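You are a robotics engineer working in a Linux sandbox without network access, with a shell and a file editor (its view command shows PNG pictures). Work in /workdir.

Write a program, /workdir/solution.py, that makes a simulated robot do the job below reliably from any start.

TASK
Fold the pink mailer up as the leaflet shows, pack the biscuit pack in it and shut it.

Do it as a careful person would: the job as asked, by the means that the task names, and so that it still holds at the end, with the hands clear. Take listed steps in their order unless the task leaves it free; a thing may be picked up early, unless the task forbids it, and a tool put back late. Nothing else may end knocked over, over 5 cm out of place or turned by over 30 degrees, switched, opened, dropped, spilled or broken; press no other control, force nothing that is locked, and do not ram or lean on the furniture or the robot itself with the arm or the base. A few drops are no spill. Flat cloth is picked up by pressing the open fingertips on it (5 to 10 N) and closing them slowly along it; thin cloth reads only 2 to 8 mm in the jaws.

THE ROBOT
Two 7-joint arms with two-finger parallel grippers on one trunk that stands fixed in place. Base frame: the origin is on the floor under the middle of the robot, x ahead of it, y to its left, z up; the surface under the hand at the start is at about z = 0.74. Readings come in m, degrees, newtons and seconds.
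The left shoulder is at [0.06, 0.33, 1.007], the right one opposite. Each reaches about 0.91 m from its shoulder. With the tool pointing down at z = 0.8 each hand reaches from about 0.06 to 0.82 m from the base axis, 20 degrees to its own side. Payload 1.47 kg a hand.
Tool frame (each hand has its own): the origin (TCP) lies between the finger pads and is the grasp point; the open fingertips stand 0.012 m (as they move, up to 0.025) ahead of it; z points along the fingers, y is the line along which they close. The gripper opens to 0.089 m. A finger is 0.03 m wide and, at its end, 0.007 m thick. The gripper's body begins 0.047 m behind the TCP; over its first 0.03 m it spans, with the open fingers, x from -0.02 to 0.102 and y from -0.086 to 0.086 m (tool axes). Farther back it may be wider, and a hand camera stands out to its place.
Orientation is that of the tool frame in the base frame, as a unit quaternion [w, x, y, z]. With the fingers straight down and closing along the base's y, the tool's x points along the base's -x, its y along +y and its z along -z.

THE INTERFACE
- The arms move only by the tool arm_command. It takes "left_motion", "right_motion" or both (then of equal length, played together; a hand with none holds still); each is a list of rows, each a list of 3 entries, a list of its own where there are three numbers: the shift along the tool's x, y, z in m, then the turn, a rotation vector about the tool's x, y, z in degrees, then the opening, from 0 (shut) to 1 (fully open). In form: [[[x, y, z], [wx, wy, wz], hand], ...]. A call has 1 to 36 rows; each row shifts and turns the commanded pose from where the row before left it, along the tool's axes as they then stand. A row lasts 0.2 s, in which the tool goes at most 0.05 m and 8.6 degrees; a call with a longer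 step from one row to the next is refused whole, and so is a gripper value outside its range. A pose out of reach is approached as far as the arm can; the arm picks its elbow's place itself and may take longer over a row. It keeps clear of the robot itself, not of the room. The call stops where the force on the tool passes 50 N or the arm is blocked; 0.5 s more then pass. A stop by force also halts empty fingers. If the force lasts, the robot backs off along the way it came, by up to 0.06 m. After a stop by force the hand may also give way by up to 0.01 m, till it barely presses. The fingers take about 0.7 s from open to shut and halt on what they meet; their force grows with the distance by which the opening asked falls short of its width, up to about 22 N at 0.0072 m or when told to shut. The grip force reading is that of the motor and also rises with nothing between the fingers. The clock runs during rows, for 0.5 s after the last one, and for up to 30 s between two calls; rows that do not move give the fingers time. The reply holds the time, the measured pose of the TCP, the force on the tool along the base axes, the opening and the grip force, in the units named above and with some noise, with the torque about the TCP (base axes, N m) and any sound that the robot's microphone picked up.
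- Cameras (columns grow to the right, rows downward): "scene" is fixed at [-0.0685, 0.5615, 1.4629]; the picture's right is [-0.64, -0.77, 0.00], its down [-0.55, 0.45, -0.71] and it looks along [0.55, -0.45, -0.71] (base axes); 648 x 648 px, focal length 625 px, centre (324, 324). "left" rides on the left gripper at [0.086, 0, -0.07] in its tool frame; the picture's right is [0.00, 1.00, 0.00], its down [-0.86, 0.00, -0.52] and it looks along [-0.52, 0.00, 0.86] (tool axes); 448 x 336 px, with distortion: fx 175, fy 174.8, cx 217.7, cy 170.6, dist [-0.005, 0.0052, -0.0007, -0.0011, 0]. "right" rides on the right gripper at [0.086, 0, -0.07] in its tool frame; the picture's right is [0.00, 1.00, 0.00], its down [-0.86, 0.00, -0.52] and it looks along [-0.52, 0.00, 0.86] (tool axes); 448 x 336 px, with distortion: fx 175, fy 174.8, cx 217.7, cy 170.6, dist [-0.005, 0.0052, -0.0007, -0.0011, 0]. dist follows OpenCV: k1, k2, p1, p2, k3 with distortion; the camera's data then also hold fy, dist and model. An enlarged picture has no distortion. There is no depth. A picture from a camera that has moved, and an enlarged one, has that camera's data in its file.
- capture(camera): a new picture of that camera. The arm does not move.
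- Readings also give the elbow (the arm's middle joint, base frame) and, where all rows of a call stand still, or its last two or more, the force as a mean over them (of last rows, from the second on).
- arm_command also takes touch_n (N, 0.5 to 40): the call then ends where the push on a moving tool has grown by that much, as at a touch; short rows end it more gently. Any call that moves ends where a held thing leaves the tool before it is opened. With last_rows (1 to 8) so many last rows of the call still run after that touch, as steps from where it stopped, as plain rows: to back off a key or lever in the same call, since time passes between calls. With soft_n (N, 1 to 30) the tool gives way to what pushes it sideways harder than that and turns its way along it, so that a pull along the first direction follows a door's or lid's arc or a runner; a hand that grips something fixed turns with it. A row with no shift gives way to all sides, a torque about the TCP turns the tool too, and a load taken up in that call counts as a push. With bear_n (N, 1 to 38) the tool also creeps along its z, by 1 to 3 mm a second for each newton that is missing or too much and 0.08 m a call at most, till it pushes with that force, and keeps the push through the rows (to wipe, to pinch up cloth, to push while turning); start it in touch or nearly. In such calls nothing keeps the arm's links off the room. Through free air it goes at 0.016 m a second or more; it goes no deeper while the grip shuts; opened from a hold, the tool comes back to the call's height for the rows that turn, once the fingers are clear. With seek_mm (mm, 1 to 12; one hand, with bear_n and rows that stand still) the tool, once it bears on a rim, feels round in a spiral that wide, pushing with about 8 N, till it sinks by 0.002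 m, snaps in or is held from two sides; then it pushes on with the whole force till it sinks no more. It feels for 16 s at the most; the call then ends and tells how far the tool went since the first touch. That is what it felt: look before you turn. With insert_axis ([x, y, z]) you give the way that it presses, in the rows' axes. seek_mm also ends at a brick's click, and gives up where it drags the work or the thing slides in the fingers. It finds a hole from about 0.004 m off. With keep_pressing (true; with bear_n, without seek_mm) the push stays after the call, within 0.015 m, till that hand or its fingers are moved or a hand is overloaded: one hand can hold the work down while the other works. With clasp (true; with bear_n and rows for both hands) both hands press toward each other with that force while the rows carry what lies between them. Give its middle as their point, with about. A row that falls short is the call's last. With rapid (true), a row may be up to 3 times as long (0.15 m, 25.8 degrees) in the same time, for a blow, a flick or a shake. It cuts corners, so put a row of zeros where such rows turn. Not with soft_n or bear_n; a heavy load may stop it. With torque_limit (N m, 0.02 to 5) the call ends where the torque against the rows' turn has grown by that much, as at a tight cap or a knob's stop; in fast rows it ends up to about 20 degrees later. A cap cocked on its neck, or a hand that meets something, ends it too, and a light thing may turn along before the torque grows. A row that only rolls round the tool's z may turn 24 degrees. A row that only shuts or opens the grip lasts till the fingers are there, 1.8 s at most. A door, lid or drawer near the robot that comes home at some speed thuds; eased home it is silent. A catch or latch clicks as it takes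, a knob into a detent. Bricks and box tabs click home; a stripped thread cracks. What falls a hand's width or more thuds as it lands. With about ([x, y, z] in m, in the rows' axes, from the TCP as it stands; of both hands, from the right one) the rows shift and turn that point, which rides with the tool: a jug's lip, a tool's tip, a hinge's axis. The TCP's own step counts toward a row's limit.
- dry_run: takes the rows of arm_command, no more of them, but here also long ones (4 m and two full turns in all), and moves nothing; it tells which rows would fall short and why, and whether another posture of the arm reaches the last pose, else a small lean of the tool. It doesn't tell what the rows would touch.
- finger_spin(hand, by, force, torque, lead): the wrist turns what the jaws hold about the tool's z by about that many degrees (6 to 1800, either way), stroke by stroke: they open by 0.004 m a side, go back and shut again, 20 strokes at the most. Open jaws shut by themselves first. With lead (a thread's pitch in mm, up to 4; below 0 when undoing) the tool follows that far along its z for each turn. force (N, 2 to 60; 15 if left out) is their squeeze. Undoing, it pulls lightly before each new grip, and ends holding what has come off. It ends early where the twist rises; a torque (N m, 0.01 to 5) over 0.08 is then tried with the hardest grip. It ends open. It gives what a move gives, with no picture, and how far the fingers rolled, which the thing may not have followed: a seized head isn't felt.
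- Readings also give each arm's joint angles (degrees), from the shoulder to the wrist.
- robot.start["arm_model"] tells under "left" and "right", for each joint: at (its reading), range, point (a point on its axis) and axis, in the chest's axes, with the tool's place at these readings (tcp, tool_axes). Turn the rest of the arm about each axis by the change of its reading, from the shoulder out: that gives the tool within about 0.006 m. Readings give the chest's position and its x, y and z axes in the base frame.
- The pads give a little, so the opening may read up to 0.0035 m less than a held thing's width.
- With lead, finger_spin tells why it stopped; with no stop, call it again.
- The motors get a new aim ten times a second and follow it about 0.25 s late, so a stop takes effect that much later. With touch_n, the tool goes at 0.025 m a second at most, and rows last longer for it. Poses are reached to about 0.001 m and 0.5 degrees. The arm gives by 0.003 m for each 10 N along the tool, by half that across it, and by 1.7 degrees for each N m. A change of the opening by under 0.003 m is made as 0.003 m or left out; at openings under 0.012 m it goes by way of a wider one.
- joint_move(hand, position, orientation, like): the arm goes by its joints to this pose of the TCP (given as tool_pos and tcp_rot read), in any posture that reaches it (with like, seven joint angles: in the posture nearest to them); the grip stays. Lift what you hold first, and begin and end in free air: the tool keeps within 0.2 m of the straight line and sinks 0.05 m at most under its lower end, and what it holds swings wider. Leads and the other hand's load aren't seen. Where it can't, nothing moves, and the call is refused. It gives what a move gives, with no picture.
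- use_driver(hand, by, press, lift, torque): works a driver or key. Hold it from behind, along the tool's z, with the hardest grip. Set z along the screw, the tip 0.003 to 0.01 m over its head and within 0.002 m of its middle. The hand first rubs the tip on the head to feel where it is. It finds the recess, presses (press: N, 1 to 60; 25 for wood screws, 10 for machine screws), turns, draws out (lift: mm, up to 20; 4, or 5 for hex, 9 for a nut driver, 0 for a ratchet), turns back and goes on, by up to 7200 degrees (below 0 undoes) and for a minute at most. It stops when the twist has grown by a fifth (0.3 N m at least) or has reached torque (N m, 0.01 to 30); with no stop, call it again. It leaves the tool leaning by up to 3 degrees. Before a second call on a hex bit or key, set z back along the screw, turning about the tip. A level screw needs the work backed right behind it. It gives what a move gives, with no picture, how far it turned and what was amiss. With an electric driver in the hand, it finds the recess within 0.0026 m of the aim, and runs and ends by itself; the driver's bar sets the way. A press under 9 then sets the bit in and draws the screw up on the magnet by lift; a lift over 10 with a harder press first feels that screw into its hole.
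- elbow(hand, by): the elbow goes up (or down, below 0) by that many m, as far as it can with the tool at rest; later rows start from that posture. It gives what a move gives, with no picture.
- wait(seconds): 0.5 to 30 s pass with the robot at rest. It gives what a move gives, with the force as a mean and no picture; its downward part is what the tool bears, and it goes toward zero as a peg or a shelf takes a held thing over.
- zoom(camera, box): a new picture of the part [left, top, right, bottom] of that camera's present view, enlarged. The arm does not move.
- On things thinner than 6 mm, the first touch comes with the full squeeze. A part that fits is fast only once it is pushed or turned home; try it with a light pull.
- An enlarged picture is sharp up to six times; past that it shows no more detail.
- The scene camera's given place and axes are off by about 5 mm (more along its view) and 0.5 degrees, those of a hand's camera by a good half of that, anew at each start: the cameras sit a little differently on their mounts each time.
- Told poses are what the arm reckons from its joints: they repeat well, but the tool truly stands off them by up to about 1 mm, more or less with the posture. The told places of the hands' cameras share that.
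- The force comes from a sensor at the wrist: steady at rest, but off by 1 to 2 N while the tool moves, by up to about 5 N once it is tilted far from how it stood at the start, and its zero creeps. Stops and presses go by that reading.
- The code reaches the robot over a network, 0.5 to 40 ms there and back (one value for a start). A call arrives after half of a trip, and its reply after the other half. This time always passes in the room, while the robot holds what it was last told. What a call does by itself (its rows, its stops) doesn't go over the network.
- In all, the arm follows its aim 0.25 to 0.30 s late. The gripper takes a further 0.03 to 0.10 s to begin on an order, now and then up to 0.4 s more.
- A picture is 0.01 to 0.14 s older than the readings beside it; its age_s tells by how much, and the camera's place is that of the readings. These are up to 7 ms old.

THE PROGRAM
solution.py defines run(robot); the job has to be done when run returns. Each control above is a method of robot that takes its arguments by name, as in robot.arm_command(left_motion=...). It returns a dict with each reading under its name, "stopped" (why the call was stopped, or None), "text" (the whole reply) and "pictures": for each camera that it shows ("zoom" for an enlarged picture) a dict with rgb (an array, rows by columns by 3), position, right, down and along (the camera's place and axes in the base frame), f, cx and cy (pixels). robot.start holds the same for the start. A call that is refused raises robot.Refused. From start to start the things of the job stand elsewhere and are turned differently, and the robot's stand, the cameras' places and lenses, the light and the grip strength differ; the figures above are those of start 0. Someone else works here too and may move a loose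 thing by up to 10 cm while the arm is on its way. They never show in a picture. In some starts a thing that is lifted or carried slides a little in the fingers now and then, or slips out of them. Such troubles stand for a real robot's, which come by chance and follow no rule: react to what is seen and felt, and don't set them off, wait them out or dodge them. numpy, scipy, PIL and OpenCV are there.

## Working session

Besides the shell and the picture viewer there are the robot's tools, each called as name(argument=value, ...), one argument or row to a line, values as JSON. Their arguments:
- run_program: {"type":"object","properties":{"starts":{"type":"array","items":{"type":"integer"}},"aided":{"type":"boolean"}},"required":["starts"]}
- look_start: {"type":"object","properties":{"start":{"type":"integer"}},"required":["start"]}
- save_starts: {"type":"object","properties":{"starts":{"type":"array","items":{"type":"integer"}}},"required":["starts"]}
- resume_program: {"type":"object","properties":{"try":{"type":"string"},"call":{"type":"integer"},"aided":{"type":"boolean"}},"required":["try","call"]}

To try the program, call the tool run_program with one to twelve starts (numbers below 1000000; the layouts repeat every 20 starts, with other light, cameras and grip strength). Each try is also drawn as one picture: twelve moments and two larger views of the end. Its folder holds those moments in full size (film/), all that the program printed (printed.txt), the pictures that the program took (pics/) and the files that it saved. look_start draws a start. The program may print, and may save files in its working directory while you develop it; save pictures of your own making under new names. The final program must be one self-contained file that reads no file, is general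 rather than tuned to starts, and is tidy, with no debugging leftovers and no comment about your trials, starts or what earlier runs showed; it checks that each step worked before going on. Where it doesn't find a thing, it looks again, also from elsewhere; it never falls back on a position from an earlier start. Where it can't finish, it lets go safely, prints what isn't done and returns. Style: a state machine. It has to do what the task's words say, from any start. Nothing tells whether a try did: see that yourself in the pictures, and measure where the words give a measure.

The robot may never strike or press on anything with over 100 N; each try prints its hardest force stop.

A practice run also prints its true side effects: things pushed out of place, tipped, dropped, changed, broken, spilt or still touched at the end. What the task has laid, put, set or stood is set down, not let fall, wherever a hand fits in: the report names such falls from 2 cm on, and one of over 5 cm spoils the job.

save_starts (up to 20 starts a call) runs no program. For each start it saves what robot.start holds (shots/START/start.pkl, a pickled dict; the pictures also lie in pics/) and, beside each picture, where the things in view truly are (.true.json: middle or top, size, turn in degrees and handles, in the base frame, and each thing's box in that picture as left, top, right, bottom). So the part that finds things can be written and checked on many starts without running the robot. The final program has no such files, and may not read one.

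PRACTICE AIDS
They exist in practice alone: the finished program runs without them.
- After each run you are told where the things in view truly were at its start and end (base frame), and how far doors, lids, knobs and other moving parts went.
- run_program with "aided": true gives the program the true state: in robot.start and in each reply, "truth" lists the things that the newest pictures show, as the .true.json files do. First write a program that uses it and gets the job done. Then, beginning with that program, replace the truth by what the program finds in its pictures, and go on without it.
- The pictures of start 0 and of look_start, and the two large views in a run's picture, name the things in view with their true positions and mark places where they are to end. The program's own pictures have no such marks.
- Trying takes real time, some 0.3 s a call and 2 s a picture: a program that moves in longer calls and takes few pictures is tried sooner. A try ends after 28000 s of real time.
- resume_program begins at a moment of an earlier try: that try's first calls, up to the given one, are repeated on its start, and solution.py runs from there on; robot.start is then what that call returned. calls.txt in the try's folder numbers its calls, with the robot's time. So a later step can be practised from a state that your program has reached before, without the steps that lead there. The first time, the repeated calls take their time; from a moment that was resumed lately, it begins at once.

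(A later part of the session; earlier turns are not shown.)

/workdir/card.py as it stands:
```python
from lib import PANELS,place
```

```bash
cd /workdir; ls; cat lib.py; cat steps.py; cat e.py
```

```text
B
L
__pycache__
card.py
clr.py
e.py
geo.py
lib.py
lib0.py
model.pkl
mont.py
pics
poses.pkl
runs
shots
solution.py
start0
steps.py
t.py
v
import numpy as np, cv2, time, json, re
from scipy.spatial.transform import Rotation as Rot
np.set_printoptions(precision=4, suppress=True, linewidth=200)
TZ=0.74
_log=None
def print(*a):
    global _log
    if _log is None: _log=open('log.txt','w')
    _log.write(' '.join(str(x) for x in a)+'\n'); _log.flush()
def tipz(g): return (24.55-55+np.sqrt(55**2-(44.4*g-9.5)**2))/1000
def tcp(P,R,g,side,x=0,back=0,out=0):
    return P-R@np.array([x,side*(0.0444*g+out),tipz(g)-back])
def unit(v):
    v=np.asarray(v,float); return v/np.linalg.norm(v)
def rot(axis,deg):
    return Rot.from_rotvec(unit(axis)*np.radians(deg)).as_matrix()
X,Y,Z=np.eye(3)
DOWN=np.array([[-1.,0,0],[0,1,0],[0,0,-1]])
def quat2R(q): return Rot.from_quat([q[1],q[2],q[3],q[0]]).as_matrix()
def R2quat(R):
    q=Rot.from_matrix(R).as_quat(); return [float(q[3]),float(q[0]),float(q[1]),float(q[2])]
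class Bot:
    def __init__(s,robot):
        s.r=robot; s.last=robot.start; s.n=0
        s.p={};s.R={};s.g={}
        for h in('left','right'):
            s.sync(h); s.g[h]=min(1,s.last[h+'_width']/0.0888)
            if s.g[h]<0.03: s.g[h]=0
        s.T={}; s.M=np.eye(3); s.model=robot.start.get('arm_model'); s.chest=np.array(robot.start['chest position'])
        s.note(robot.start)
    def note(s,r):
        if "left_tool_pos" in r: s.last=r
        if r.get('truth'):
            t=r['truth']; t=t['things'] if isinstance(t,dict) else t
            s.now={x['name'].replace('pink mailer ',''):x for x in t}
            s.T.update(s.now)
        return r
    def sync(s,h):
        s.p[h]=np.array(s.last[h+'_tool_pos']); s.R[h]=quat2R(s.last[h+'_tcp_rot'])
    def pos(s,h): return np.array(s.last[h+'_tool_pos'])
    def F(s,h): return np.array(s.last[h+'_contact_force'])
    def plan(s,h,wps,v,w):
        p,R,g=s.p[h],s.R[h],s.g[h]; out=[]
        for wp in wps:
            P,Q,G=(list(wp)+[None]*3)[:3]
            P=p if P is None else np.asarray(P,float); Q=R if Q is None else Q; G=g if G is None else G
            rv=Rot.from_matrix(R.T@Q).as_rotvec()
            n=max(1,int(np.ceil(max(np.linalg.norm(P-p)/(v*.2),np.degrees(np.linalg.norm(rv))/(w*.2))-1e-6)))
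            if len(wp)>3: n=max(n,wp[3])
            for k in range(1,n+1):
                out.append((p+(P-p)*k/n,R@Rot.from_rotvec(rv*k/n).as_matrix(),g+(G-g)*k/n))
            p,R,g=P,Q,G
        return out
    def play(s,tr,**kw):
        n=max(len(t) for t in tr.values())
        for h in tr: tr[h]=tr[h]+[tr[h][-1]]*(n-len(tr[h]))
        a=0; s.heard=''
        while a<n:
            args={}
            for h,t in tr.items():
                rows=[]
                for P,Q,G in t[a:a+36]:
                    rows.append([(s.R[h].T@(P-s.p[h])).tolist(),np.degrees(Rot.from_matrix(s.R[h].T@Q).as_rotvec()).tolist(),float(np.clip(G,0,1))])
                    s.p[h],s.R[h],s.g[h]=P,Q,G
                args[h+'_motion']=rows
            r=s.note(s.r.arm_command(**args,**kw)); s.n+=1
            s.heard+=''.join(l for l in r['text'].split('\n') if l.startswith('heard'))
            for h in tr:
                if not r['stopped'] and np.linalg.norm(s.pos(h)-s.p[h])>.002+.0012*np.linalg.norm(s.F(h)):
                    print('SHORT',h,np.round((s.pos(h)-s.p[h])*1000),[l for l in r['text'].split('\n') if not l.startswith(('left','right','chest','clock'))]); s.sync(h)
            if r['stopped']:
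                print('STOP',r['stopped'][:190])
                k=min(n-1,a+int(re.search(r'row (\d+)',r['stopped'])[1])-1)
                for h in tr: s.sync(h); s.g[h]=tr[h][k][2]
                if 'left the tool' not in r['stopped']: break
                return s.play({h:s.plan(h,[tr[h][k]+(2,)],.1,30)+tr[h][k+1:] for h in tr},**kw)
            a+=36
        return r
    def go(s,left=None,right=None,v=0.2,w=40,**kw):
        tr={h:s.plan(h,wps,v,w) for h,wps in(('left',left),('right',right)) if wps}
        return s.play(tr,**kw)
    def mv(s,h,*wps,**kw):
        return s.go(**{h:list(wps)},**kw)
    def st(s,tag=''):
        print(tag,'t=%.1f'%s.last['clock'],*[f"{h[0].upper()} e{np.round(s.M.T@(s.pos(h)-s.p[h])*1000,1)} F{np.round(s.M.T@s.F(h),1)} w{s.last[h+'_width']*1000:.0f}".replace('  ',' ') for h in('left','right')])
    def ang(s,tag=''):
        ab=lambda n:''.join(w[0] for w in n.split()).upper()
        print(tag,' '.join(f"{ab(n)}={t['now']:.0f}" for n,t in sorted(s.now.items()) if 'now' in t and abs(t['now'])>0.6), s.moved())
    def moved(s):
        m=s.now.get('pink mailer')
        if not m: return ''
        k=(tuple(m['centre']),m['yaw'],m['tilt']); o=getattr(s,'k0',None); s.k0=k
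        return '' if k==o else k
    def frame(s):
        m=s.T['pink mailer']; c=np.array(m['centre']); c[2]=TZ
        a=np.radians(m['yaw']+90)
        s.M=rot(Z,np.degrees(a)); return c,s.M
def project(pic,P):
    d=np.asarray(P,float)-pic['position']
    z=d@pic['along']
    return np.stack([pic['cx']+pic['f']*(d@pic['right'])/z,pic['cy']+pic['f']*(d@pic['down'])/z],-1)
def snap(b,name,P,half=0.2,cam='scene'):
    pic=b.r.start['pictures'].get(cam) if cam=='scene' and b.r.start['pictures'].get(cam) else None
    if pic is None:
        pic=b.note(b.r.capture(camera=cam))['pictures'][cam]
    c=project(pic,P); k=half*pic['f']/((np.asarray(P)-pic['position'])@pic['along'])
    H,W=pic['rgb'].shape[:2]; k=min(k,H/2)
    c=np.clip(c,k,[W-k,H-k])
    r=b.note(b.r.zoom(camera=cam,box=[int(c[0]-k),int(c[1]-k),int(c[0]+k),int(c[1]+k)]))
    cv2.imwrite(name+'.png',r['pictures']['zoom']['rgb'][:,:,::-1])
    return r['pictures']['zoom']
def cs(t): return np.array([np.cos(np.radians(t)),np.sin(np.radians(t))])
def arc(L,d,t0,t1,n):
    return [((L-d)*cs(t)[0]+1.5*cs(t)[1],1.8-1.5*cs(t)[0]+(L-d)*cs(t)[1]) for t in np.linspace(t0,t1,n)]
STILL=(None,None,None,2)
from scipy.optimize import least_squares
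def fk(m,q):
    R=np.eye(3); t=np.zeros(3); pts=[]
    for pt,ax,a0,a in zip(m['point'],m['axis'],m['at'],q):
        pts.append(R@pt+t)
        Q=rot(ax,a-a0); t=t+R@(np.array(pt)-Q@pt); R=R@Q
    return R@m['tcp']+t,R@np.array(m['tool_axes']).T,np.array(pts)
def ik(b,h,p,R,q7=None,swivel=0):
    m=b.model[h]; lim=np.array(m['range']); best=None
    d=np.asarray(p)-b.chest-m['point'][0]; sg=m['axis'][0][2]
    yaw=np.degrees(np.arctan2(d[1],d[0]))
    for w in ([-120,0,120] if q7 is None else [q7]):
        q0=np.array([sg*yaw,10,0,120,0,50,w],float)
        def res(q):
            P,Q,_=fk(m,q)
            return np.r_[(P+b.chest-p)*1000,Rot.from_matrix(Q.T@R).as_rotvec()*300,(q[2]-swivel)*0.01,np.maximum(0,lim[:,0]+25-q)*0.03,np.maximum(0,q-lim[:,1]+25)*0.03]
        r=least_squares(res,q0,bounds=(lim[:,0],lim[:,1]),max_nfev=40)
        if best is None or r.cost<best.cost: best=r
    return best.x
def jmove(b,h,p,R,**kw):
    q=ik(b,h,p,R,**kw)
    r=b.note(b.r.joint_move(hand=h,position=np.asarray(p).tolist(),orientation=R2quat(R),like=q.tolist()))
    b.p[h]=np.asarray(p,float); b.R[h]=R
    print('jmove',h,np.round(q),r[h+'_joint angles'],r['stopped'],np.round((b.pos(h)-p)*1000,1))
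def press(b,h,F,lat=(0,0)):
    f0=b.F(h); want=np.array([lat[0],lat[1],F]); 
    for k in range(6):
        e=want-(b.F(h)-f0)
        if k and abs(e[2])<1.5 and np.hypot(*e[:2])<1.2: break
        b.mv(h,(b.p[h]-e*np.array([0.0004,0.0004,0.00042]),None,None,2),STILL)
    print('press',k,np.round(b.F(h)-f0,1))
# ---------------- mailer-frame helpers (mm, degrees) ----------------
import pickle
def az(a): return np.array([np.cos(np.radians(a)),np.sin(np.radians(a)),0.])
class Job(Bot):
    def __init__(s,robot):
        super().__init__(robot)
        if s.model is None: s.model=pickle.load(open('/workdir/model.pkl','rb'))
        s.up={}
        if 'pink mailer' not in s.T: s.look()
        s.c,_=s.frame()
    def look(s):
        s.note(s.r.capture(camera='scene'))
    def refind(s):
        s.look(); s.c,_=s.frame()
    def W(s,u,v,z): return s.c+s.M@np.array([u,v,z])/1000
    def U(s,P): return s.M.T@(np.asarray(P)-s.c)*1000
    def aim(s,cam,lean=0,to=0): return s.M@rot(az(to+90),lean)@rot(Z,cam-180)@DOWN
    def at(s,P,R,g,finger=None,out=0,n=1):
        side=0 if finger is None else np.sign(R[:,1]@s.M@az(finger))
        return (tcp(s.W(*P),R,g,side,out=out/1000),R,g,n)
    def on(s,panel,P,R,gap=0,**ang):
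        """shut fingertips touching a panel's face at flat point P (z=0 outer face, 3 inner)"""
        Q,t=place(ang)[panel]; n=Q[:,2]*(1 if P[2] else -1); a=-R.T@s.M@n
        return s.at(Q@P+t+n*(max(abs(a[0])*14.5+abs(a[1])*6.5,abs(a[0])*8+abs(a[1])*13.5-a[2]*10)+gap),R,0)
    def f(s,h): return s.M.T@s.F(h)
    def hold(s,h,u,v,R,g,F,z=3,above=60):
        low=abs(R[2,0])*14+abs(R[2,1])*(44.4*g+5)
        s.mv(h,s.at((u,v,z+above),R,g),s.at((u,v,z+low+2),R,g),STILL)
        s.up[h]=s.p[h].copy(); f0=s.F(h)
        r=s.p[h]-s.chest-s.model[h]['point'][0]; r[2]=0; way=(0.27*unit(r)+0.5*Z)/1000
        s.mv(h,(s.p[h]-Z*0.002,),(s.p[h]-Z*0.002-way*F,None,None,3),STILL)
        for k in range(4):
            e=F*Z-(s.F(h)-f0)
            if abs(e[2])<0.12*F and np.hypot(*e[:2])<1.5: break
            s.mv(h,(s.p[h]-way*e[2]-0.0005*e*[1,1,0],None,None,2),STILL)
        print('hold',k,np.round(s.M.T@(s.F(h)-f0),1))
    def let(s,h,rise=60,v=0.2):
        for k in range(2):
            if not s.mv(h,(s.up[h]+Z*0.001,None,None,3),(s.up[h]+Z*rise/1000,),v=v)['stopped']: break
    def engage(s,h,edge,out,R,N,g=0.5,back=False):
        """pad of the outer finger against a card edge lying on the table; returns (depth, z)"""
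        n=az(out); C=lambda e,z:s.at(np.array([*edge,0])+n*e+Z*z,R,g,out+180*back,6.5*back)
        s.mv(h,C(8,40),C(8,2.5),STILL); f0=s.F(h); z=2.5
        for k in range(8):
            z-=1 if k else 2; s.mv(h,C(8,z),STILL); f=(s.F(h)-f0)[2]
            if f>0.6: break
        z+=f*0.4-0.2; d=N*0.8
        s.mv(h,C(0,z),C(-d,z)[:3]+(3,),STILL)
        for k in range(3):
            f=s.M.T@(s.F(h)-f0)@n
            if f>N*.88: break
            d+=min(3,(N-f)*.8); s.mv(h,C(-d,z),STILL)
        print('engage z %.1f d %.1f'%(z,d),np.round(s.f(h),1)); s.f0=f0
        return d,z
    def rep(s,h,tag=''):
        s.ang('%s F%s'%(tag,np.round(s.f(h),1)))
def _mirror(p,su,sv): return [(su*u,sv*v) for u,v in p]
def _panels():
    P={'base':(None,None,None,[(-52.5,-93.2),(52.5,-93.2),(52.5,93.2),(-52.5,93.2)])}
    notch=[(-105.2+11*np.sin(a),11*np.cos(a)) for a in np.linspace(0,np.pi,7)]
    P['front']=('base',(-52.5,0),Y,[(-52.5,-90),(-52.5,90),(-105.2,90)]+notch+[(-105.2,-90)])
    P['back']=('base',(52.5,0),-Y,[(52.5,-90),(105.6,-90),(105.6,90),(52.5,90)])
    P['lid']=('back',(105.6,0),-Y,[(105.6,-82),(207.2,-82),(207.2,82),(105.6,82)])
    corner=[(231+22*np.sin(a),55+22*np.cos(a)) for a in np.linspace(0,np.pi/2,5)]
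    P['tuck']=('lid',(207.2,0),-Y,[(207.2,77)]+corner+_mirror(corner[::-1],1,-1)+[(207.2,-77)])
    ear=[(55.5,90),(55.5,133),(59.5,137.4),(87,137.4),(101.3,112.6),(102.7,90)]
    wing=[(108,82),(109.2,89),(112.5,96.3),(118,103),(127.3,111),(150.5,125.2),(184.2,125.2),(199.6,82)]
    for s,n in((1,'L'),(-1,'R')):
        P['fear'+n]=('front',(0,90*s),s*X,_mirror(ear,-1,s))
        P['bear'+n]=('back',(0,90*s),s*X,_mirror(ear,1,s))
        P['wing'+n]=('lid',(0,82*s),s*X,_mirror(wing,1,s))
        P['outer'+n]=('base',(0,93.2*s),s*X,_mirror([(-53.7,93.2),(53.7,93.2),(53.7,146.4),(-53.7,146.4)],1,s))
        P['top'+n]=('outer'+n,(0,146.4*s),s*X,_mirror([(-49.7,146.4),(49.7,146.4),(49.7,153.1),(-49.7,153.1)],1,s))
        half=[(49.5,153.1),(46.5,202.5),(37,202.5),(37,205.8),(17,205.8),(17,202.5)]
        P['inner'+n]=('top'+n,(0,153.1*s),s*X,_mirror(half+_mirror(half[::-1],-1,1),1,s))
    return P
PANELS=_panels()
def place(ang):
    T={}
    for n,(par,pt,ax,poly) in PANELS.items():
        if par is None: T[n]=(np.eye(3),np.zeros(3)); continue
        R,t=T[par]; Q=rot(ax,ang.get(n,0)); p=np.array([*pt,1.5])
        T[n]=(R@Q,t+R@(p-Q@p))
    return T
def on(panel,P,**ang):
    R,t=place(ang)[panel]; return R@P+t
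GIVE=np.array([.9,.9,.45])
def back_path(b,V):
    """(angle, waypoint) of the shut left fingers turning the back wall up"""
    out=[]
    for t,s,lean in ((12,28,8),(22,26,10),(32,24,14),(42,21,18),(52,18,20),(62,15,20)):
        E=on('back',(253,V,0),back=t); c,n=cs(lean)
        out.append((t,b.at(E+13.5*np.array([c,0,-n])-s*np.array([n,0,c]),b.aim(90,lean,0),0)))
    for t,r,lean in ((72,186,22),(84,184,30),(96,175,38),(106,130,40),(114,80,40),(122,42,38),(134,42,32),(146,42,30),(160,42,30)):
        out.append((t,b.on('back',(52.5+r,V,0),b.aim(90,lean,0),back=t)))
    return out
def ear_path(b,name,R,wall,angles,r=36,z=10):
    su=-1 if name[0]=='f' else 1; sv=1 if name[-1]=='L' else -1; w='front' if su<0 else 'back'
    return [(t,b.on(name,(su*(52.5+z),sv*(90+r+max(0,30-t)*.16),0),R,**{w:wall,name:t})) for t in angles]
def side_angles(s,*a):
    n='L' if s>0 else 'R'
    return dict(zip(('outer'+n,'top'+n,'inner'+n),a))
def curl_path(b,s,d,u=-27):
    """the outer finger's pad takes a side up by its edge"""
    n='L' if s>0 else 'R'; out=[]; R=b.aim(180,7,90*s)
    for outer,top,inner,low,g in ((1,3,3,4,1),(3,7,7,4,1),(6,12,11,4,1),(12,17,14,4,1),(20,21,14,5,1),(30,23,14,7,.8),(40,24,14,10,.6),(52,25,14,13,.4),(65,26,14,14,.3),(78,30,14,13,.3),(91,38,14,12,.3),(91,48,14,10,.3)):
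        A=side_angles(s,outer,top,inner); over=max(0,outer+top+inner-83)
        P=on('inner'+n,(u,s*(205.8-low*(over>0)),0),**A)-Z*low*(over==0)-s*Y*d
        out.append((A,b.at(P,R,g,90*s)))
    return out
def roll_path(b,s,u=-27):
    """the inner finger turns a side over, the outer one backs its wall"""
    n='L' if s>0 else 'R'; out=[]; R=b.aim(180)
    for outer,top,inner,r in ((62,28,5,24),(78,30,5,24),(92,35,10,26),(92,55,15,30),(92,75,15,35),(92,90,15,39),(91,90,35,41),(91,90,50,42),(91,90,62,42),(91,90,72,38),(91,90,81,35)):
        A=side_angles(s,outer,top,inner); Q,t=place(A)['inner'+n]; ny,nz=-s*Q[1,2],-Q[2,2]
        P=Q@[u,s*(153.1+r),0]+t-Q[:,2]*(max(3.25*abs(ny),10.25*ny-12*nz)-1.5)
        gap=62 if top+inner<=95 else max(0,94.7-s*P[1]-3.25)
        out.append((A,b.at(P,R,gap/88.8,-90*s,3.25)))
    return out
def wing_path(b,s,top=162,a=48,r=34,lean=60):
    """the front finger sweeps a wing round, the rear one backs the lid"""
    n='wingL' if s>0 else 'wingR'; R=b.aim(-90*s,lean,90*s); out=[]
    for w,lid in ((-12,0),(15,8),(35,9),(55,7),(75,3),(95,0),(115,0),(132,0),(148,0),(top,0)):
        Q,t=place({'back':90,'lid':lid,n:w})[n]
        corner=Q@[105.6+a,s*(82+r),0]+t
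        P=corner-15*(b.M.T@R[:,0])-Q[:,2]*3.25*abs(Q[0,2])
        gap=60 if w<100 else 54.5-P[0]-3.25
        out.append((w,b.at(P,R,gap/88.8,180,3.25)))
    return out
HAND={1:'left',-1:'right'}
def lift(b,h,R,hinge,out,L,z,d,N,T,ts,v=0.04):
    """friction lift of an edge that lies L from the hinge point, toward azimuth out"""
    wps=[]; n=az(out)
    for t in ts:
        c,s=cs(t); F=N*(-c*n-s*Z)+T*min(1,t/14)*(-s*n+c*Z)
        P=np.array([*hinge,z])+L*(c*n+s*Z)+F*[d/N,d/N,GIVE[2]]
        wps.append(b.at(P,R,.5,out))
    b.mv(h,*wps,STILL,v=v)
    return P
def page_turn(b,V=-60):
    R=b.aim(90,5,180)
    b.hold('left',72,V,b.aim(90,32,0),0,25)
    d,z=b.engage('right',(-105.2,V),180,R,9)
    P=lift(b,'right',R,(52.5,V),180,157.7,z,d,8,1.6,np.arange(2,54,3),v=.06); b.rep('right','up')
    P=lift(b,'right',R,(52.5,V),180,157.7,z,d*.8,8,1.6,(44,36,28,22),v=.1)
    b.mv('right',b.at(P-[22,0,0],R,.5,180),b.at((-125,V,70),R,.5,180)); 
    b.let('left',40,v=0.05); b.ang('let')
def front_wall(b,V=-60):
    R=b.aim(90,5,180); RL=b.aim(90,28,0)
    b.hold('left',18,V,RL,0,28,above=45)
    d,z=b.engage('right',(-105.2,V),180,R,13)
    P=lift(b,'right',R,(-52.5,V),180,52.7,z,d,13,4.7,np.arange(3,47,3),v=.03); b.rep('right','lift')
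    P=lift(b,'right',R,(-52.5,V),180,52.7,z,d*.8,13,2,(36,28,22),v=.06)
    b.mv('right',b.at((-115,V,P[2]),R,.5,180),b.at((-115,V,3),R,.5,180)); b.rep('right','rel')
    b.let('left',35,v=.08); b.hold('left',24,62,RL,0,28,above=40)
    def T(t,s=13):
        P=on('front',(-105.2,V,0),front=t)-s*Z if t<85 else on('front',(-105.2+s,V,0),front=t)
        c,n=cs(t); P=P+GIVE*4*np.array([n,0,c])
        P[2]=max(P[2],2)
        return b.at(P,R,.5,180)
    b.mv('right',*[T(t) for t in (15,22,30,40,50,60,75,90,105,120,135,145,155)],STILL,v=.06); b.rep('right','max'); b.r.wait(seconds=8)
    b.mv('right',*[T(t) for t in (140,120,100,80,60)],v=.06); b.rep('right','rest')
    b.mv('right',b.at((-75,V,90),R,.5,180))
    b.let('left',90); b.refind(); b.ang('front')
def back_wall(b,V=-35):
    path=[w for t,w in back_path(b,V)]; RH=b.aim(90,45,-90); p,R,g,_=path[0]; out=b.M@X*.008
    b.go(left=[b.at((120,V,150),R,0),(p+out+Z*.1,R,0)],right=[b.at((-30,-130,110),b.aim(90,25,-90),0),b.at((-8,-124,75),RH,0)])
    b.hold('right',-8,-124,RH,0,28)
    b.mv('left',(p+out,R,0),path[0])
    for a,c in ((1,4),(4,7),(7,10),(10,13)):
        b.mv('left',*path[a:c],STILL,v=.12); b.rep('left',c)
    for t in (150,156,162):
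        b.mv('left',b.on('back',(94.5,V,0),b.aim(90,30,0),back=t),STILL,v=.05); b.rep('left',t)
    b.r.wait(seconds=8)
    b.mv('left',*[b.on('back',(94.5,V,0),b.aim(90,l,0),back=t) for t,l in ((145,30),(130,34),(115,38),(100,42),(85,45))],b.at((110,V,50),b.aim(90,45,0),0),v=.06)
    b.refind(); b.ang('back')
    b.mv('left',b.at((150,V,90),b.aim(90,25,0),0),b.at((130,200,170),b.aim(90,10,90),0))
    b.let('right',90)
def carry(b,x,y,heading,V=-62):
    R=b.aim(270,12,-90)
    b.mv('right',b.at((-56,-190,150),b.aim(80),0),b.at((-56,-190,150),b.aim(0),.45),b.at((-56,-190,150),b.aim(280),.45),b.at((-56,V-20,100),R,.45),b.at((-56,V,20),R,.45),b.at((-52.5,V,20),R,0,n=4)); b.rep('right','pinch'); b.st()
    b.c=np.array([x,y,TZ]); b.M=rot(Z,heading)
    b.mv('right',b.at((-52.5,V,20),b.aim(270,12,-90),0),STILL,v=.1,w=15); b.refind(); b.rep('right','carried')
def ears(b,s,front=90):
    h=HAND[s]; n=h[0].upper(); b.refind(); back=b.T['back wall']['now']
    R=b.aim(180,48,112*s); path=[w for t,w in ear_path(b,'bear'+n,R,back,(-25,0,25,50,75,100,120,140,160,140,110,80,60),z=14)]
    p=path[0][0]+b.M@[0,s*.045,.03]
    jmove(b,h,p+b.M@[0,s*.02,.08],R)
    b.mv(h,(p,R,0),path[0]); b.mv(h,*path[1:9],STILL,v=.08); b.r.wait(seconds=3); b.look(); b.rep(h,'bear')
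    b.mv(h,*path[9:],(path[-1][0]+b.M@[0,s*.03,.07],),v=.1); b.look(); b.rep(h,'rest')
    R=b.aim(180); path=[w for t,w in ear_path(b,'fear'+n,R,front,(-25,0,25,50,75,100,120,140,160,140,110,80,60),z=12)]
    p=path[0][0]+b.M@[0,s*.01,.08]
    jmove(b,h,p,R)
    b.mv(h,path[0]); b.mv(h,*path[1:9],STILL,v=.08); b.r.wait(seconds=3); b.look(); b.rep(h,'fear')
    b.mv(h,*path[9:],(path[-1][0]+b.M@[0,s*.02,.08],),v=.1); b.look(); b.rep(h,'rest')
def side_up(b,s):
    h=HAND[s]; o=HAND[-s]; R=b.aim(180,7,90*s); b.refind(); rest=(b.p[o].copy(),b.R[o].copy())
    C=lambda e,z:b.at((-27,s*(205.8+e),z),R,1,90*s)
    up=(rest[0]+Z*.007,rest[1])
    b.mv(h,C(12,80)); b.go(**{h:[C(8,1.5),STILL],o:[up]}); f0=b.F(h); d=-1; b.look(); b.rep(h,'raised'); print(b.T[h+' inner wall']['centre'])
    for k in range(5):
        b.mv(h,C(-d,1.5)[:3]+(2,),STILL); f=s*(b.M.T@(b.F(h)-f0))[1]; print(d,f)
        if f>1.5: break
        d+=1.5
    d+=(4-f)*.55
    path=curl_path(b,s,d)
    b.go(**{h:[C(-d,1.5),path[0][1][:3]+(3,),STILL],o:[rest+(None,4)]}); b.look(); b.rep(h,'lowered')
    for a,c in ((1,7),(7,12)):
        b.mv(h,*[w for _,w in path[a:c]],STILL,v=.06); b.look(); b.rep(h,list(path[c-1][0].values()))
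    b.mv(h,*[w for _,w in path[10:6:-1]],b.at((-27,175*s,85),R,.3,90*s),b.at((-27,175*s,125),b.aim(180),.3,90*s),v=.1); b.look(); b.rep(h,'rest')
def side_roll(b,s):
    h=HAND[s]; R=b.aim(180); path=roll_path(b,s)
    b.mv(h,b.at((-27,178*s,125),R,.7,-90*s,3.25),b.at((-27,178*s,68),R,.7,-90*s,3.25))
    for a,c in ((0,3),(3,6),(6,7),(7,9),(9,10),(10,11)):
        b.mv(h,*[w for _,w in path[a:c]],STILL,v=.06); b.look(); b.rep(h,list(path[c-1][0].values()))
    for z in (21,14,10,6,2):
        r=b.mv(h,b.at((-27,89.8*s,z),R,0,n=4),STILL); b.look(); b.rep(h,z); print(b.heard,b.last[h+'_width'])
        if 'click' in b.heard: break
    b.mv(h,b.at((-27,89.8*s,18),R,0,n=2),b.at((-27,89.8*s,18),R,.3,n=3),b.at((-27,89.8*s,85),R,.3)); b.look(); b.rep(h,'off')
def nudge(b,s):
    h=HAND[s]; R=b.aim(180)
    b.mv(h,b.at((-20,120*s,230),R,0),b.at((140,55*s,230),R,0),b.at((140,55*s,172),R,0),v=.25)
    b.mv(h,b.at((52,55*s,172),R,0),STILL,b.at((100,55*s,172),R,0),v=.08)
    b.mv(h,b.at((100,55*s,230),R,0),b.at((20,150*s,230),R,0),v=.25); b.look(); b.rep(h,'nudge')
def wing(b,s):
    h=HAND[s]; path=[w for _,w in wing_path(b,s)]; p,R,g,_=path[0]
    b.mv(h,b.at((-27,170*s,170),b.aim(180),.6))
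    jmove(b,h,p+b.M@[-.02,s*.08,.06],R)
    b.mv(h,(p+b.M@[.005,s*.04,0],R,g),path[0])
    for a,c in ((1,2),(2,4),(4,6),(6,8),(8,10)):
        b.mv(h,*path[a:c],STILL,v=.06); b.look(); b.rep(h,c)
    b.r.wait(seconds=3); snap(b,'w%d'%s,b.W(30,50*s,80),.15)
    b.mv(h,*path[8:3:-1],(path[4][0]+b.M@[0,s*.05,.03],),v=.08); b.look(); b.rep(h,'wing')
def heard(r): return [l for l in r['text'].split('\n') if not l.startswith(('left','right','chest','clock'))]
def swap(b,V=50):
    R=b.aim(90,20,90); b.refind()
    jmove(b,'left',b.at((-56,V+45,130),R,.45)[0],R)
    b.mv('left',b.at((-56,V+30,106),R,.45),b.at((-54,V,24),R,.45),b.at((-52.5,V,24),R,0,n=4),STILL); b.st()
    R=b.R['right']; p=b.p['right']
    b.mv('right',(p,R,.45,3),(p-R[:,2]*.08,),(p-R[:,2]*.1+b.M@[0,-.08,.03],R,0)); b.look(); b.rep('left','swap')
def lid_back(b,top=-42):
    R=b.aim(180); b.refind()
    b.mv('right',(b.p['right']+b.M@[0,-.03,.06],None,0))
    jmove(b,'right',b.at((0,-130,215),R,0)[0],R)
    T=lambda t:b.at(on('tuck',(240,-50,3),back=90,lid=t)-[15,0,max(0,-t)*.2],R,0)
    b.mv('right',T(12),T(0),T(-12),T(-24),STILL,v=.1); b.look(); b.rep('right','half')
    b.mv('right',T(-34),T(top),STILL,v=.1); b.look(); b.rep('right','back'); b.st()
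    b.mv('right',T(-30),T(-15),T(-3),b.at((30,-150,230),R,0),v=.12); b.look(); b.rep('right','rest')
def ungrab(b,h):
    R=b.R[h]; p=b.p[h]; s=1 if h=='left' else -1
    b.mv(h,(p,R,.45,3),(p-R[:,2]*.08,),(p-R[:,2]*.1+b.M@[-.03,.12*s,.05],R,0)); b.refind(); b.rep(h,'free')
def pack(b):
    t=b.T['biscuit pack']; c=np.array(t['centre']); c[2]=TZ; hd=np.degrees(np.arctan2(b.M[1,0],b.M[0,0]))
    cam=(t['yaw']+180)%180+90
    if cam<90: cam+=180
    print(t,cam)
    R=rot(Z,cam-180)@DOWN; G=lambda z,g:(tcp(c+Z*z,R,.6,0),R,g)
    b.mv('right',G(.15,.9)); b.mv('right',G(.005,.9),G(.005,0)+(4,),STILL); b.st('grip')
    b.mv('right',G(.12,0),STILL); b.st('up')
    Q=b.aim(270); B=lambda u,v,z,g:(tcp(b.W(u,v,z),Q,.6,0),Q,g)
    b.mv('right',B(-20,-150,130,0),B(-10,0,100,0),B(-2,0,70,0),B(-2,0,20,0),STILL); b.look(); b.rep('right','in')
    b.mv('right',B(-2,0,7,0),STILL); b.look(); b.rep('right','down')
    b.mv('right',B(-2,0,7,.66)+(4,),STILL,B(-2,0,70,.66),B(-30,0,130,.66),B(-30,-150,200,.66)); b.refind(); b.rep('right','out'); print(b.U(b.T['biscuit pack']['centre']),b.T['biscuit pack']['yaw'])
def run(robot):
    b=Job(robot); b.g={'left':0,'right':.68}
    lid_back(b); ungrab(b,'left'); snap(b,'s1',b.W(0,0,50),.2); pack(b); snap(b,'s2',b.W(0,0,50),.2)
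```

```bash
cd /workdir; cat clr.py; cat mont.py; cat B L
```

```text
import numpy as np,cv2,pickle,builtins
from lib import *
from card import PANELS,place
print=builtins.print
from scipy.spatial import cKDTree
POSES=pickle.load(open('poses.pkl','rb'))
def boxpts(lo,hi,step=4):
    ax=[np.linspace(a,b,max(2,int((b-a)/step)+1)) for a,b in zip(lo,hi)]
    G=np.stack(np.meshgrid(*ax,indexing='ij'),-1).reshape(-1,3)
    return G[(np.isclose(G,lo)|np.isclose(G,hi)).any(1)]
def bar(a,b,hx,r):
    a,b=np.array(a,float),np.array(b,float); n=int(np.linalg.norm(b-a)/3)+2; o=[]
    for t in np.linspace(0,1,n):
        c=a+(b-a)*t
        for k in np.linspace(0,2*np.pi,8,endpoint=False):
            for x in np.linspace(-hx,hx,4): o.append([x,c[0]+r*np.cos(k),c[1]+r*np.sin(k)])
    return np.array(o)
from functools import lru_cache
@lru_cache(None)
def gripper(g):
    w=44.4*g; tz=tipz(g)*1000; P={}
    f=np.vstack([boxpts((-15,w,tz-40),(15,w+6.5,tz),2),boxpts((-8,w+6.5,tz-42),(8,w+13,tz-8),3)])
    j=(w+10,tz-46); k=(46+34*g,-41-24*g)
    kn=np.vstack([bar(j,(20,-66),14,6),bar(j,(j[0]+15+2*g,j[1]-15),8,6),bar((j[0]+15+2*g,j[1]-15),k,7,6),bar(k,(35,-70-10*g),7,6)])
    m=np.array([1,-1,1])
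    P['finger']=np.vstack([f,f*m]); P['knuckle']=np.vstack([kn,kn*m])
    b=[]
    for z in np.arange(-46,-151,-4):
        hx=23+(-46-z)*.135; hy=50-max(0,-90-z)*.12
        b.append(boxpts((-hx,-hy,z),(hx,hy,z+.01),4 if z==-46 else 5))
        if z!=-46: b[-1]=b[-1][(np.abs(b[-1][:,0])>hx-.1)|(np.abs(b[-1][:,1])>hy-.1)]
    b=np.vstack(b); P['body']=b[(np.abs(b[:,0])/(24+(-46-b[:,2])*.135))**6+(np.abs(b[:,1])/51)**6<1.55]
    P['box']=boxpts((-56,-16,-118),(-32,16,-80))
    P['cam']=np.vstack([boxpts((-12,-12,-12),(12,12,12))@rot(Y,-31).T+[93,0,-83],boxpts((0,-7,-4),(60,7,4))@rot(Y,-32).T+[36,0,-122]])
    P['ring']=np.vstack([[[38*np.cos(a),38*np.sin(a),z] for a in np.linspace(0,6.28,50) for z in range(-180,-149,5)],boxpts((-10,38,-172),(10,52,-152))])
    return P
class Sim(Job):
    def __init__(s,start=19):
        st=pickle.load(open(f'shots/{start}/start.pkl','rb')); s.model=st['arm_model']; s.chest=np.array(st['chest position'])
        x,y,h=POSES[start][:3]; s.c=np.array([x,y,.74]); s.M=rot(Z,np.degrees(h)); s.q={}
    def hand(s,h,wp,arm=True):
        p,R,g=wp[:3]; out={n:(q/1000@R.T+p-s.c)@s.M*1000 for n,q in gripper(round(g,2)).items()}
        caps=[]
        if arm:
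            q=ik(s,h,p,R); s.q[h]=q; m=s.model[h]; P,Q,pts=fk(m,q); pts=pts+s.chest
            err=np.linalg.norm(P+s.chest-p)*1000
            if err>1: print('  IK err',h,round(err,1))
            Rr=np.eye(3)
            for ax,a0,a in list(zip(m['axis'],m['at'],q))[:4]: Rr=Rr@rot(ax,a-a0)
            a5=Rr@np.array(m['axis'][4]); e2=pts[4]-a5*((pts[4]-pts[3])@a5)
            fl=p-R[:,2]*.18
            for a,b_,r in((pts[1],pts[3],60),(pts[3],e2,55),(e2,pts[4]+(e2-pts[4])*.45,52),(e2,pts[4],45),(pts[4],fl-R[:,2]*.05,42),(fl-R[:,2]*.03,fl-R[:,2]*.105,42)):
                caps.append((s.U(a),s.U(b_),r))
        return out,caps
def cardpts(ang,step=2.5):
    T=place(ang); out={}
    for n,(_,_,_,poly) in PANELS.items():
        poly=np.array(poly,np.float32); lo,hi=poly.min(0),poly.max(0)
        if n not in _cp:
            G=np.stack(np.meshgrid(*[np.linspace(a,b,int((b-a)/step)+2) for a,b in zip(lo,hi)]),-1).reshape(-1,2)
            _cp[n]=np.array([[*g,1.5] for g in G if cv2.pointPolygonTest(poly,(float(g[0]),float(g[1])),True)>-.1])
        out[n]=_cp[n]@T[n][0].T+T[n][1]
    return out
_cp={}
def segd(P,a,b):
    d=b-a; t=np.clip((P-a)@d/(d@d),0,1); return np.linalg.norm(P-a-t[:,None]*d,axis=1)
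def clear(s,ang,left=None,right=None,lim=15,arm=True,tag='',draw=None,skip=()):
    H={h:s.hand(h,wp,arm) for h,wp in(('left',left),('right',right)) if wp is not None}
    C=cardpts(ang); trees={n:cKDTree(p) for n,p in C.items()}; o=[]
    for h,(G,caps) in H.items():
        for n,p in G.items():
            if n!='finger' and p[:,2].min()<lim: o.append((p[:,2].min(),h[0]+'.'+n,'table'))
            if p[:,0].max()>300: o.append((320-(p[:,0]-p[:,2]*.3).max(),h[0]+'.'+n,'leaflet'))
            for c,t in trees.items():
                d=t.query(p,distance_upper_bound=lim+2)[0].min()-1.5
                if d<lim: o.append((d,h[0]+'.'+n,c))
        for k,(a,b,r) in enumerate(caps):
            for c,p in C.items(): o.append((segd(p,a,b).min()-r,h[0]+'.arm%d'%k,c))
            if k>1: o.append((min(a[2],b[2])-r,h[0]+'.arm%d'%k,'table'))
    if len(H)==2:
        (A,ca),(B,cb)=H['left'],H['right']
        for n,p in A.items():
            t=cKDTree(p)
            for m,q in B.items(): o.append((t.query(q,distance_upper_bound=40)[0].min(),'l.'+n,'r.'+m))
        for k,(a,b,r) in enumerate(ca):
            for m,q in B.items(): o.append((segd(q,a,b).min()-r-10,'l.arm%d'%k,'r.'+m))
            for j,(c,d,r2) in enumerate(cb): o.append((segd(c+np.linspace(0,1,30)[:,None]*(d-c),a,b).min()-r-r2-10,'l.arm%d'%k,'r.arm%d'%j))
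        for k,(a,b,r) in enumerate(cb):
            for m,q in A.items(): o.append((segd(q,a,b).min()-r-10,'l.'+m,'r.arm%d'%k))
    o=sorted(x for x in o if x[0]<lim and not any(k in x[1]+'/'+x[2] for k in skip))
    print(tag,' '.join(f'{a}/{b}={d:.0f}' for d,a,b in o),*([{h[0]:np.round(s.q[h]).astype(int).tolist() for h in H}] if arm else []))
    if draw is not None:
        ims=[]
        for V in (np.array([[1,0,0],[0,0,-1],[0,1,0]]),np.array([[0,-1,0],[0,0,-1],[1,0,0]]),np.array([[0,-1,0],[-1,0,0],[0,0,-1]])):
            pts=[(p,(180,130,255)) for p in C.values()]+[(p,(255,120,60) if h=='left' else (60,200,60)) for h,(G,_) in H.items() for p in G.values()]
            P=np.vstack([p for p,_ in pts])@V.T; col=np.vstack([np.tile(c,(len(p),1)) for p,c in pts])
            im=np.full((400,520,3),255,np.uint8); cy=340 if V[1,2] else 230
            for i in np.argsort(-P[:,2]):
                x,y=int(260+P[i,0]),int(cy+P[i,1])
                if 0<=x<519 and 0<=y<399: im[y:y+2,x:x+2]=col[i]*np.clip(.75-P[i,2]/500,.3,1)
            for h,(_,caps) in H.items():
                for a,b,r in caps[2:]:
                    for e in(a,b): cv2.circle(im,(int(260+(V@e)[0]),int(cy+(V@e)[1])),r,(255,120,60) if h=='left' else (60,200,60))
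            ims.append(im)
        draw.append(np.hstack(ims))
SIMS={}
def reach(h,fn,tag='',starts=range(20),**kw):
    Q=[];E=[]
    for k in starts:
        s=SIMS.setdefault(k,None) or Sim(k); SIMS[k]=s
        p,R=fn(s)[:2]; q=ik(s,h,p,R,**kw); P,Rr,_=fk(s.model[h],q)
        Q.append(q); E.append(max(np.linalg.norm(P+s.chest-p)*1000,np.degrees(Rot.from_matrix(Rr.T@R).magnitude())))
    Q=np.array(Q); E=np.array(E)
    print(tag,h[0],'err %.0f'%E.max(),[k for k,e in zip(starts,E) if e>1],' '.join('%d..%d'%(a,b) for a,b in zip(Q.min(0),Q.max(0))))
import sys, cv2, numpy as np
def mont(files, out, cols, w=None):
    ims=[cv2.imread(f) if isinstance(f,str) else f for f in files]
    if w: ims=[cv2.resize(i,(w,int(i.shape[0]*w/i.shape[1])),interpolation=cv2.INTER_AREA if w<i.shape[1] else cv2.INTER_CUBIC) for i in ims]
    H=max(i.shape[0] for i in ims); W=max(i.shape[1] for i in ims)
    rows=(len(ims)+cols-1)//cols
    M=np.zeros((rows*H,cols*W,3),np.uint8)
    for k,i in enumerate(ims):
        M[k//cols*H:k//cols*H+i.shape[0],k%cols*W:k%cols*W+i.shape[1]]=i
    cv2.imwrite(out,M)
if __name__=='__main__':
    mont(sys.argv[4:],sys.argv[1],int(sys.argv[2]),int(sys.argv[3]) or None)
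#!/bin/bash
cat lib.py steps.py e.py > solution.py; python -m py_compile solution.py
#!/bin/bash
cat $(ls -d runs/* | tail -${1:-1} | head -1)/log.txt | sed -E 's/ t=[0-9.]+//; s/\[ /[/g; s/  +/ /g' | tr '\n' '|' | sed 's/|\([a-zA-Z]\)/\n\1/g'
```

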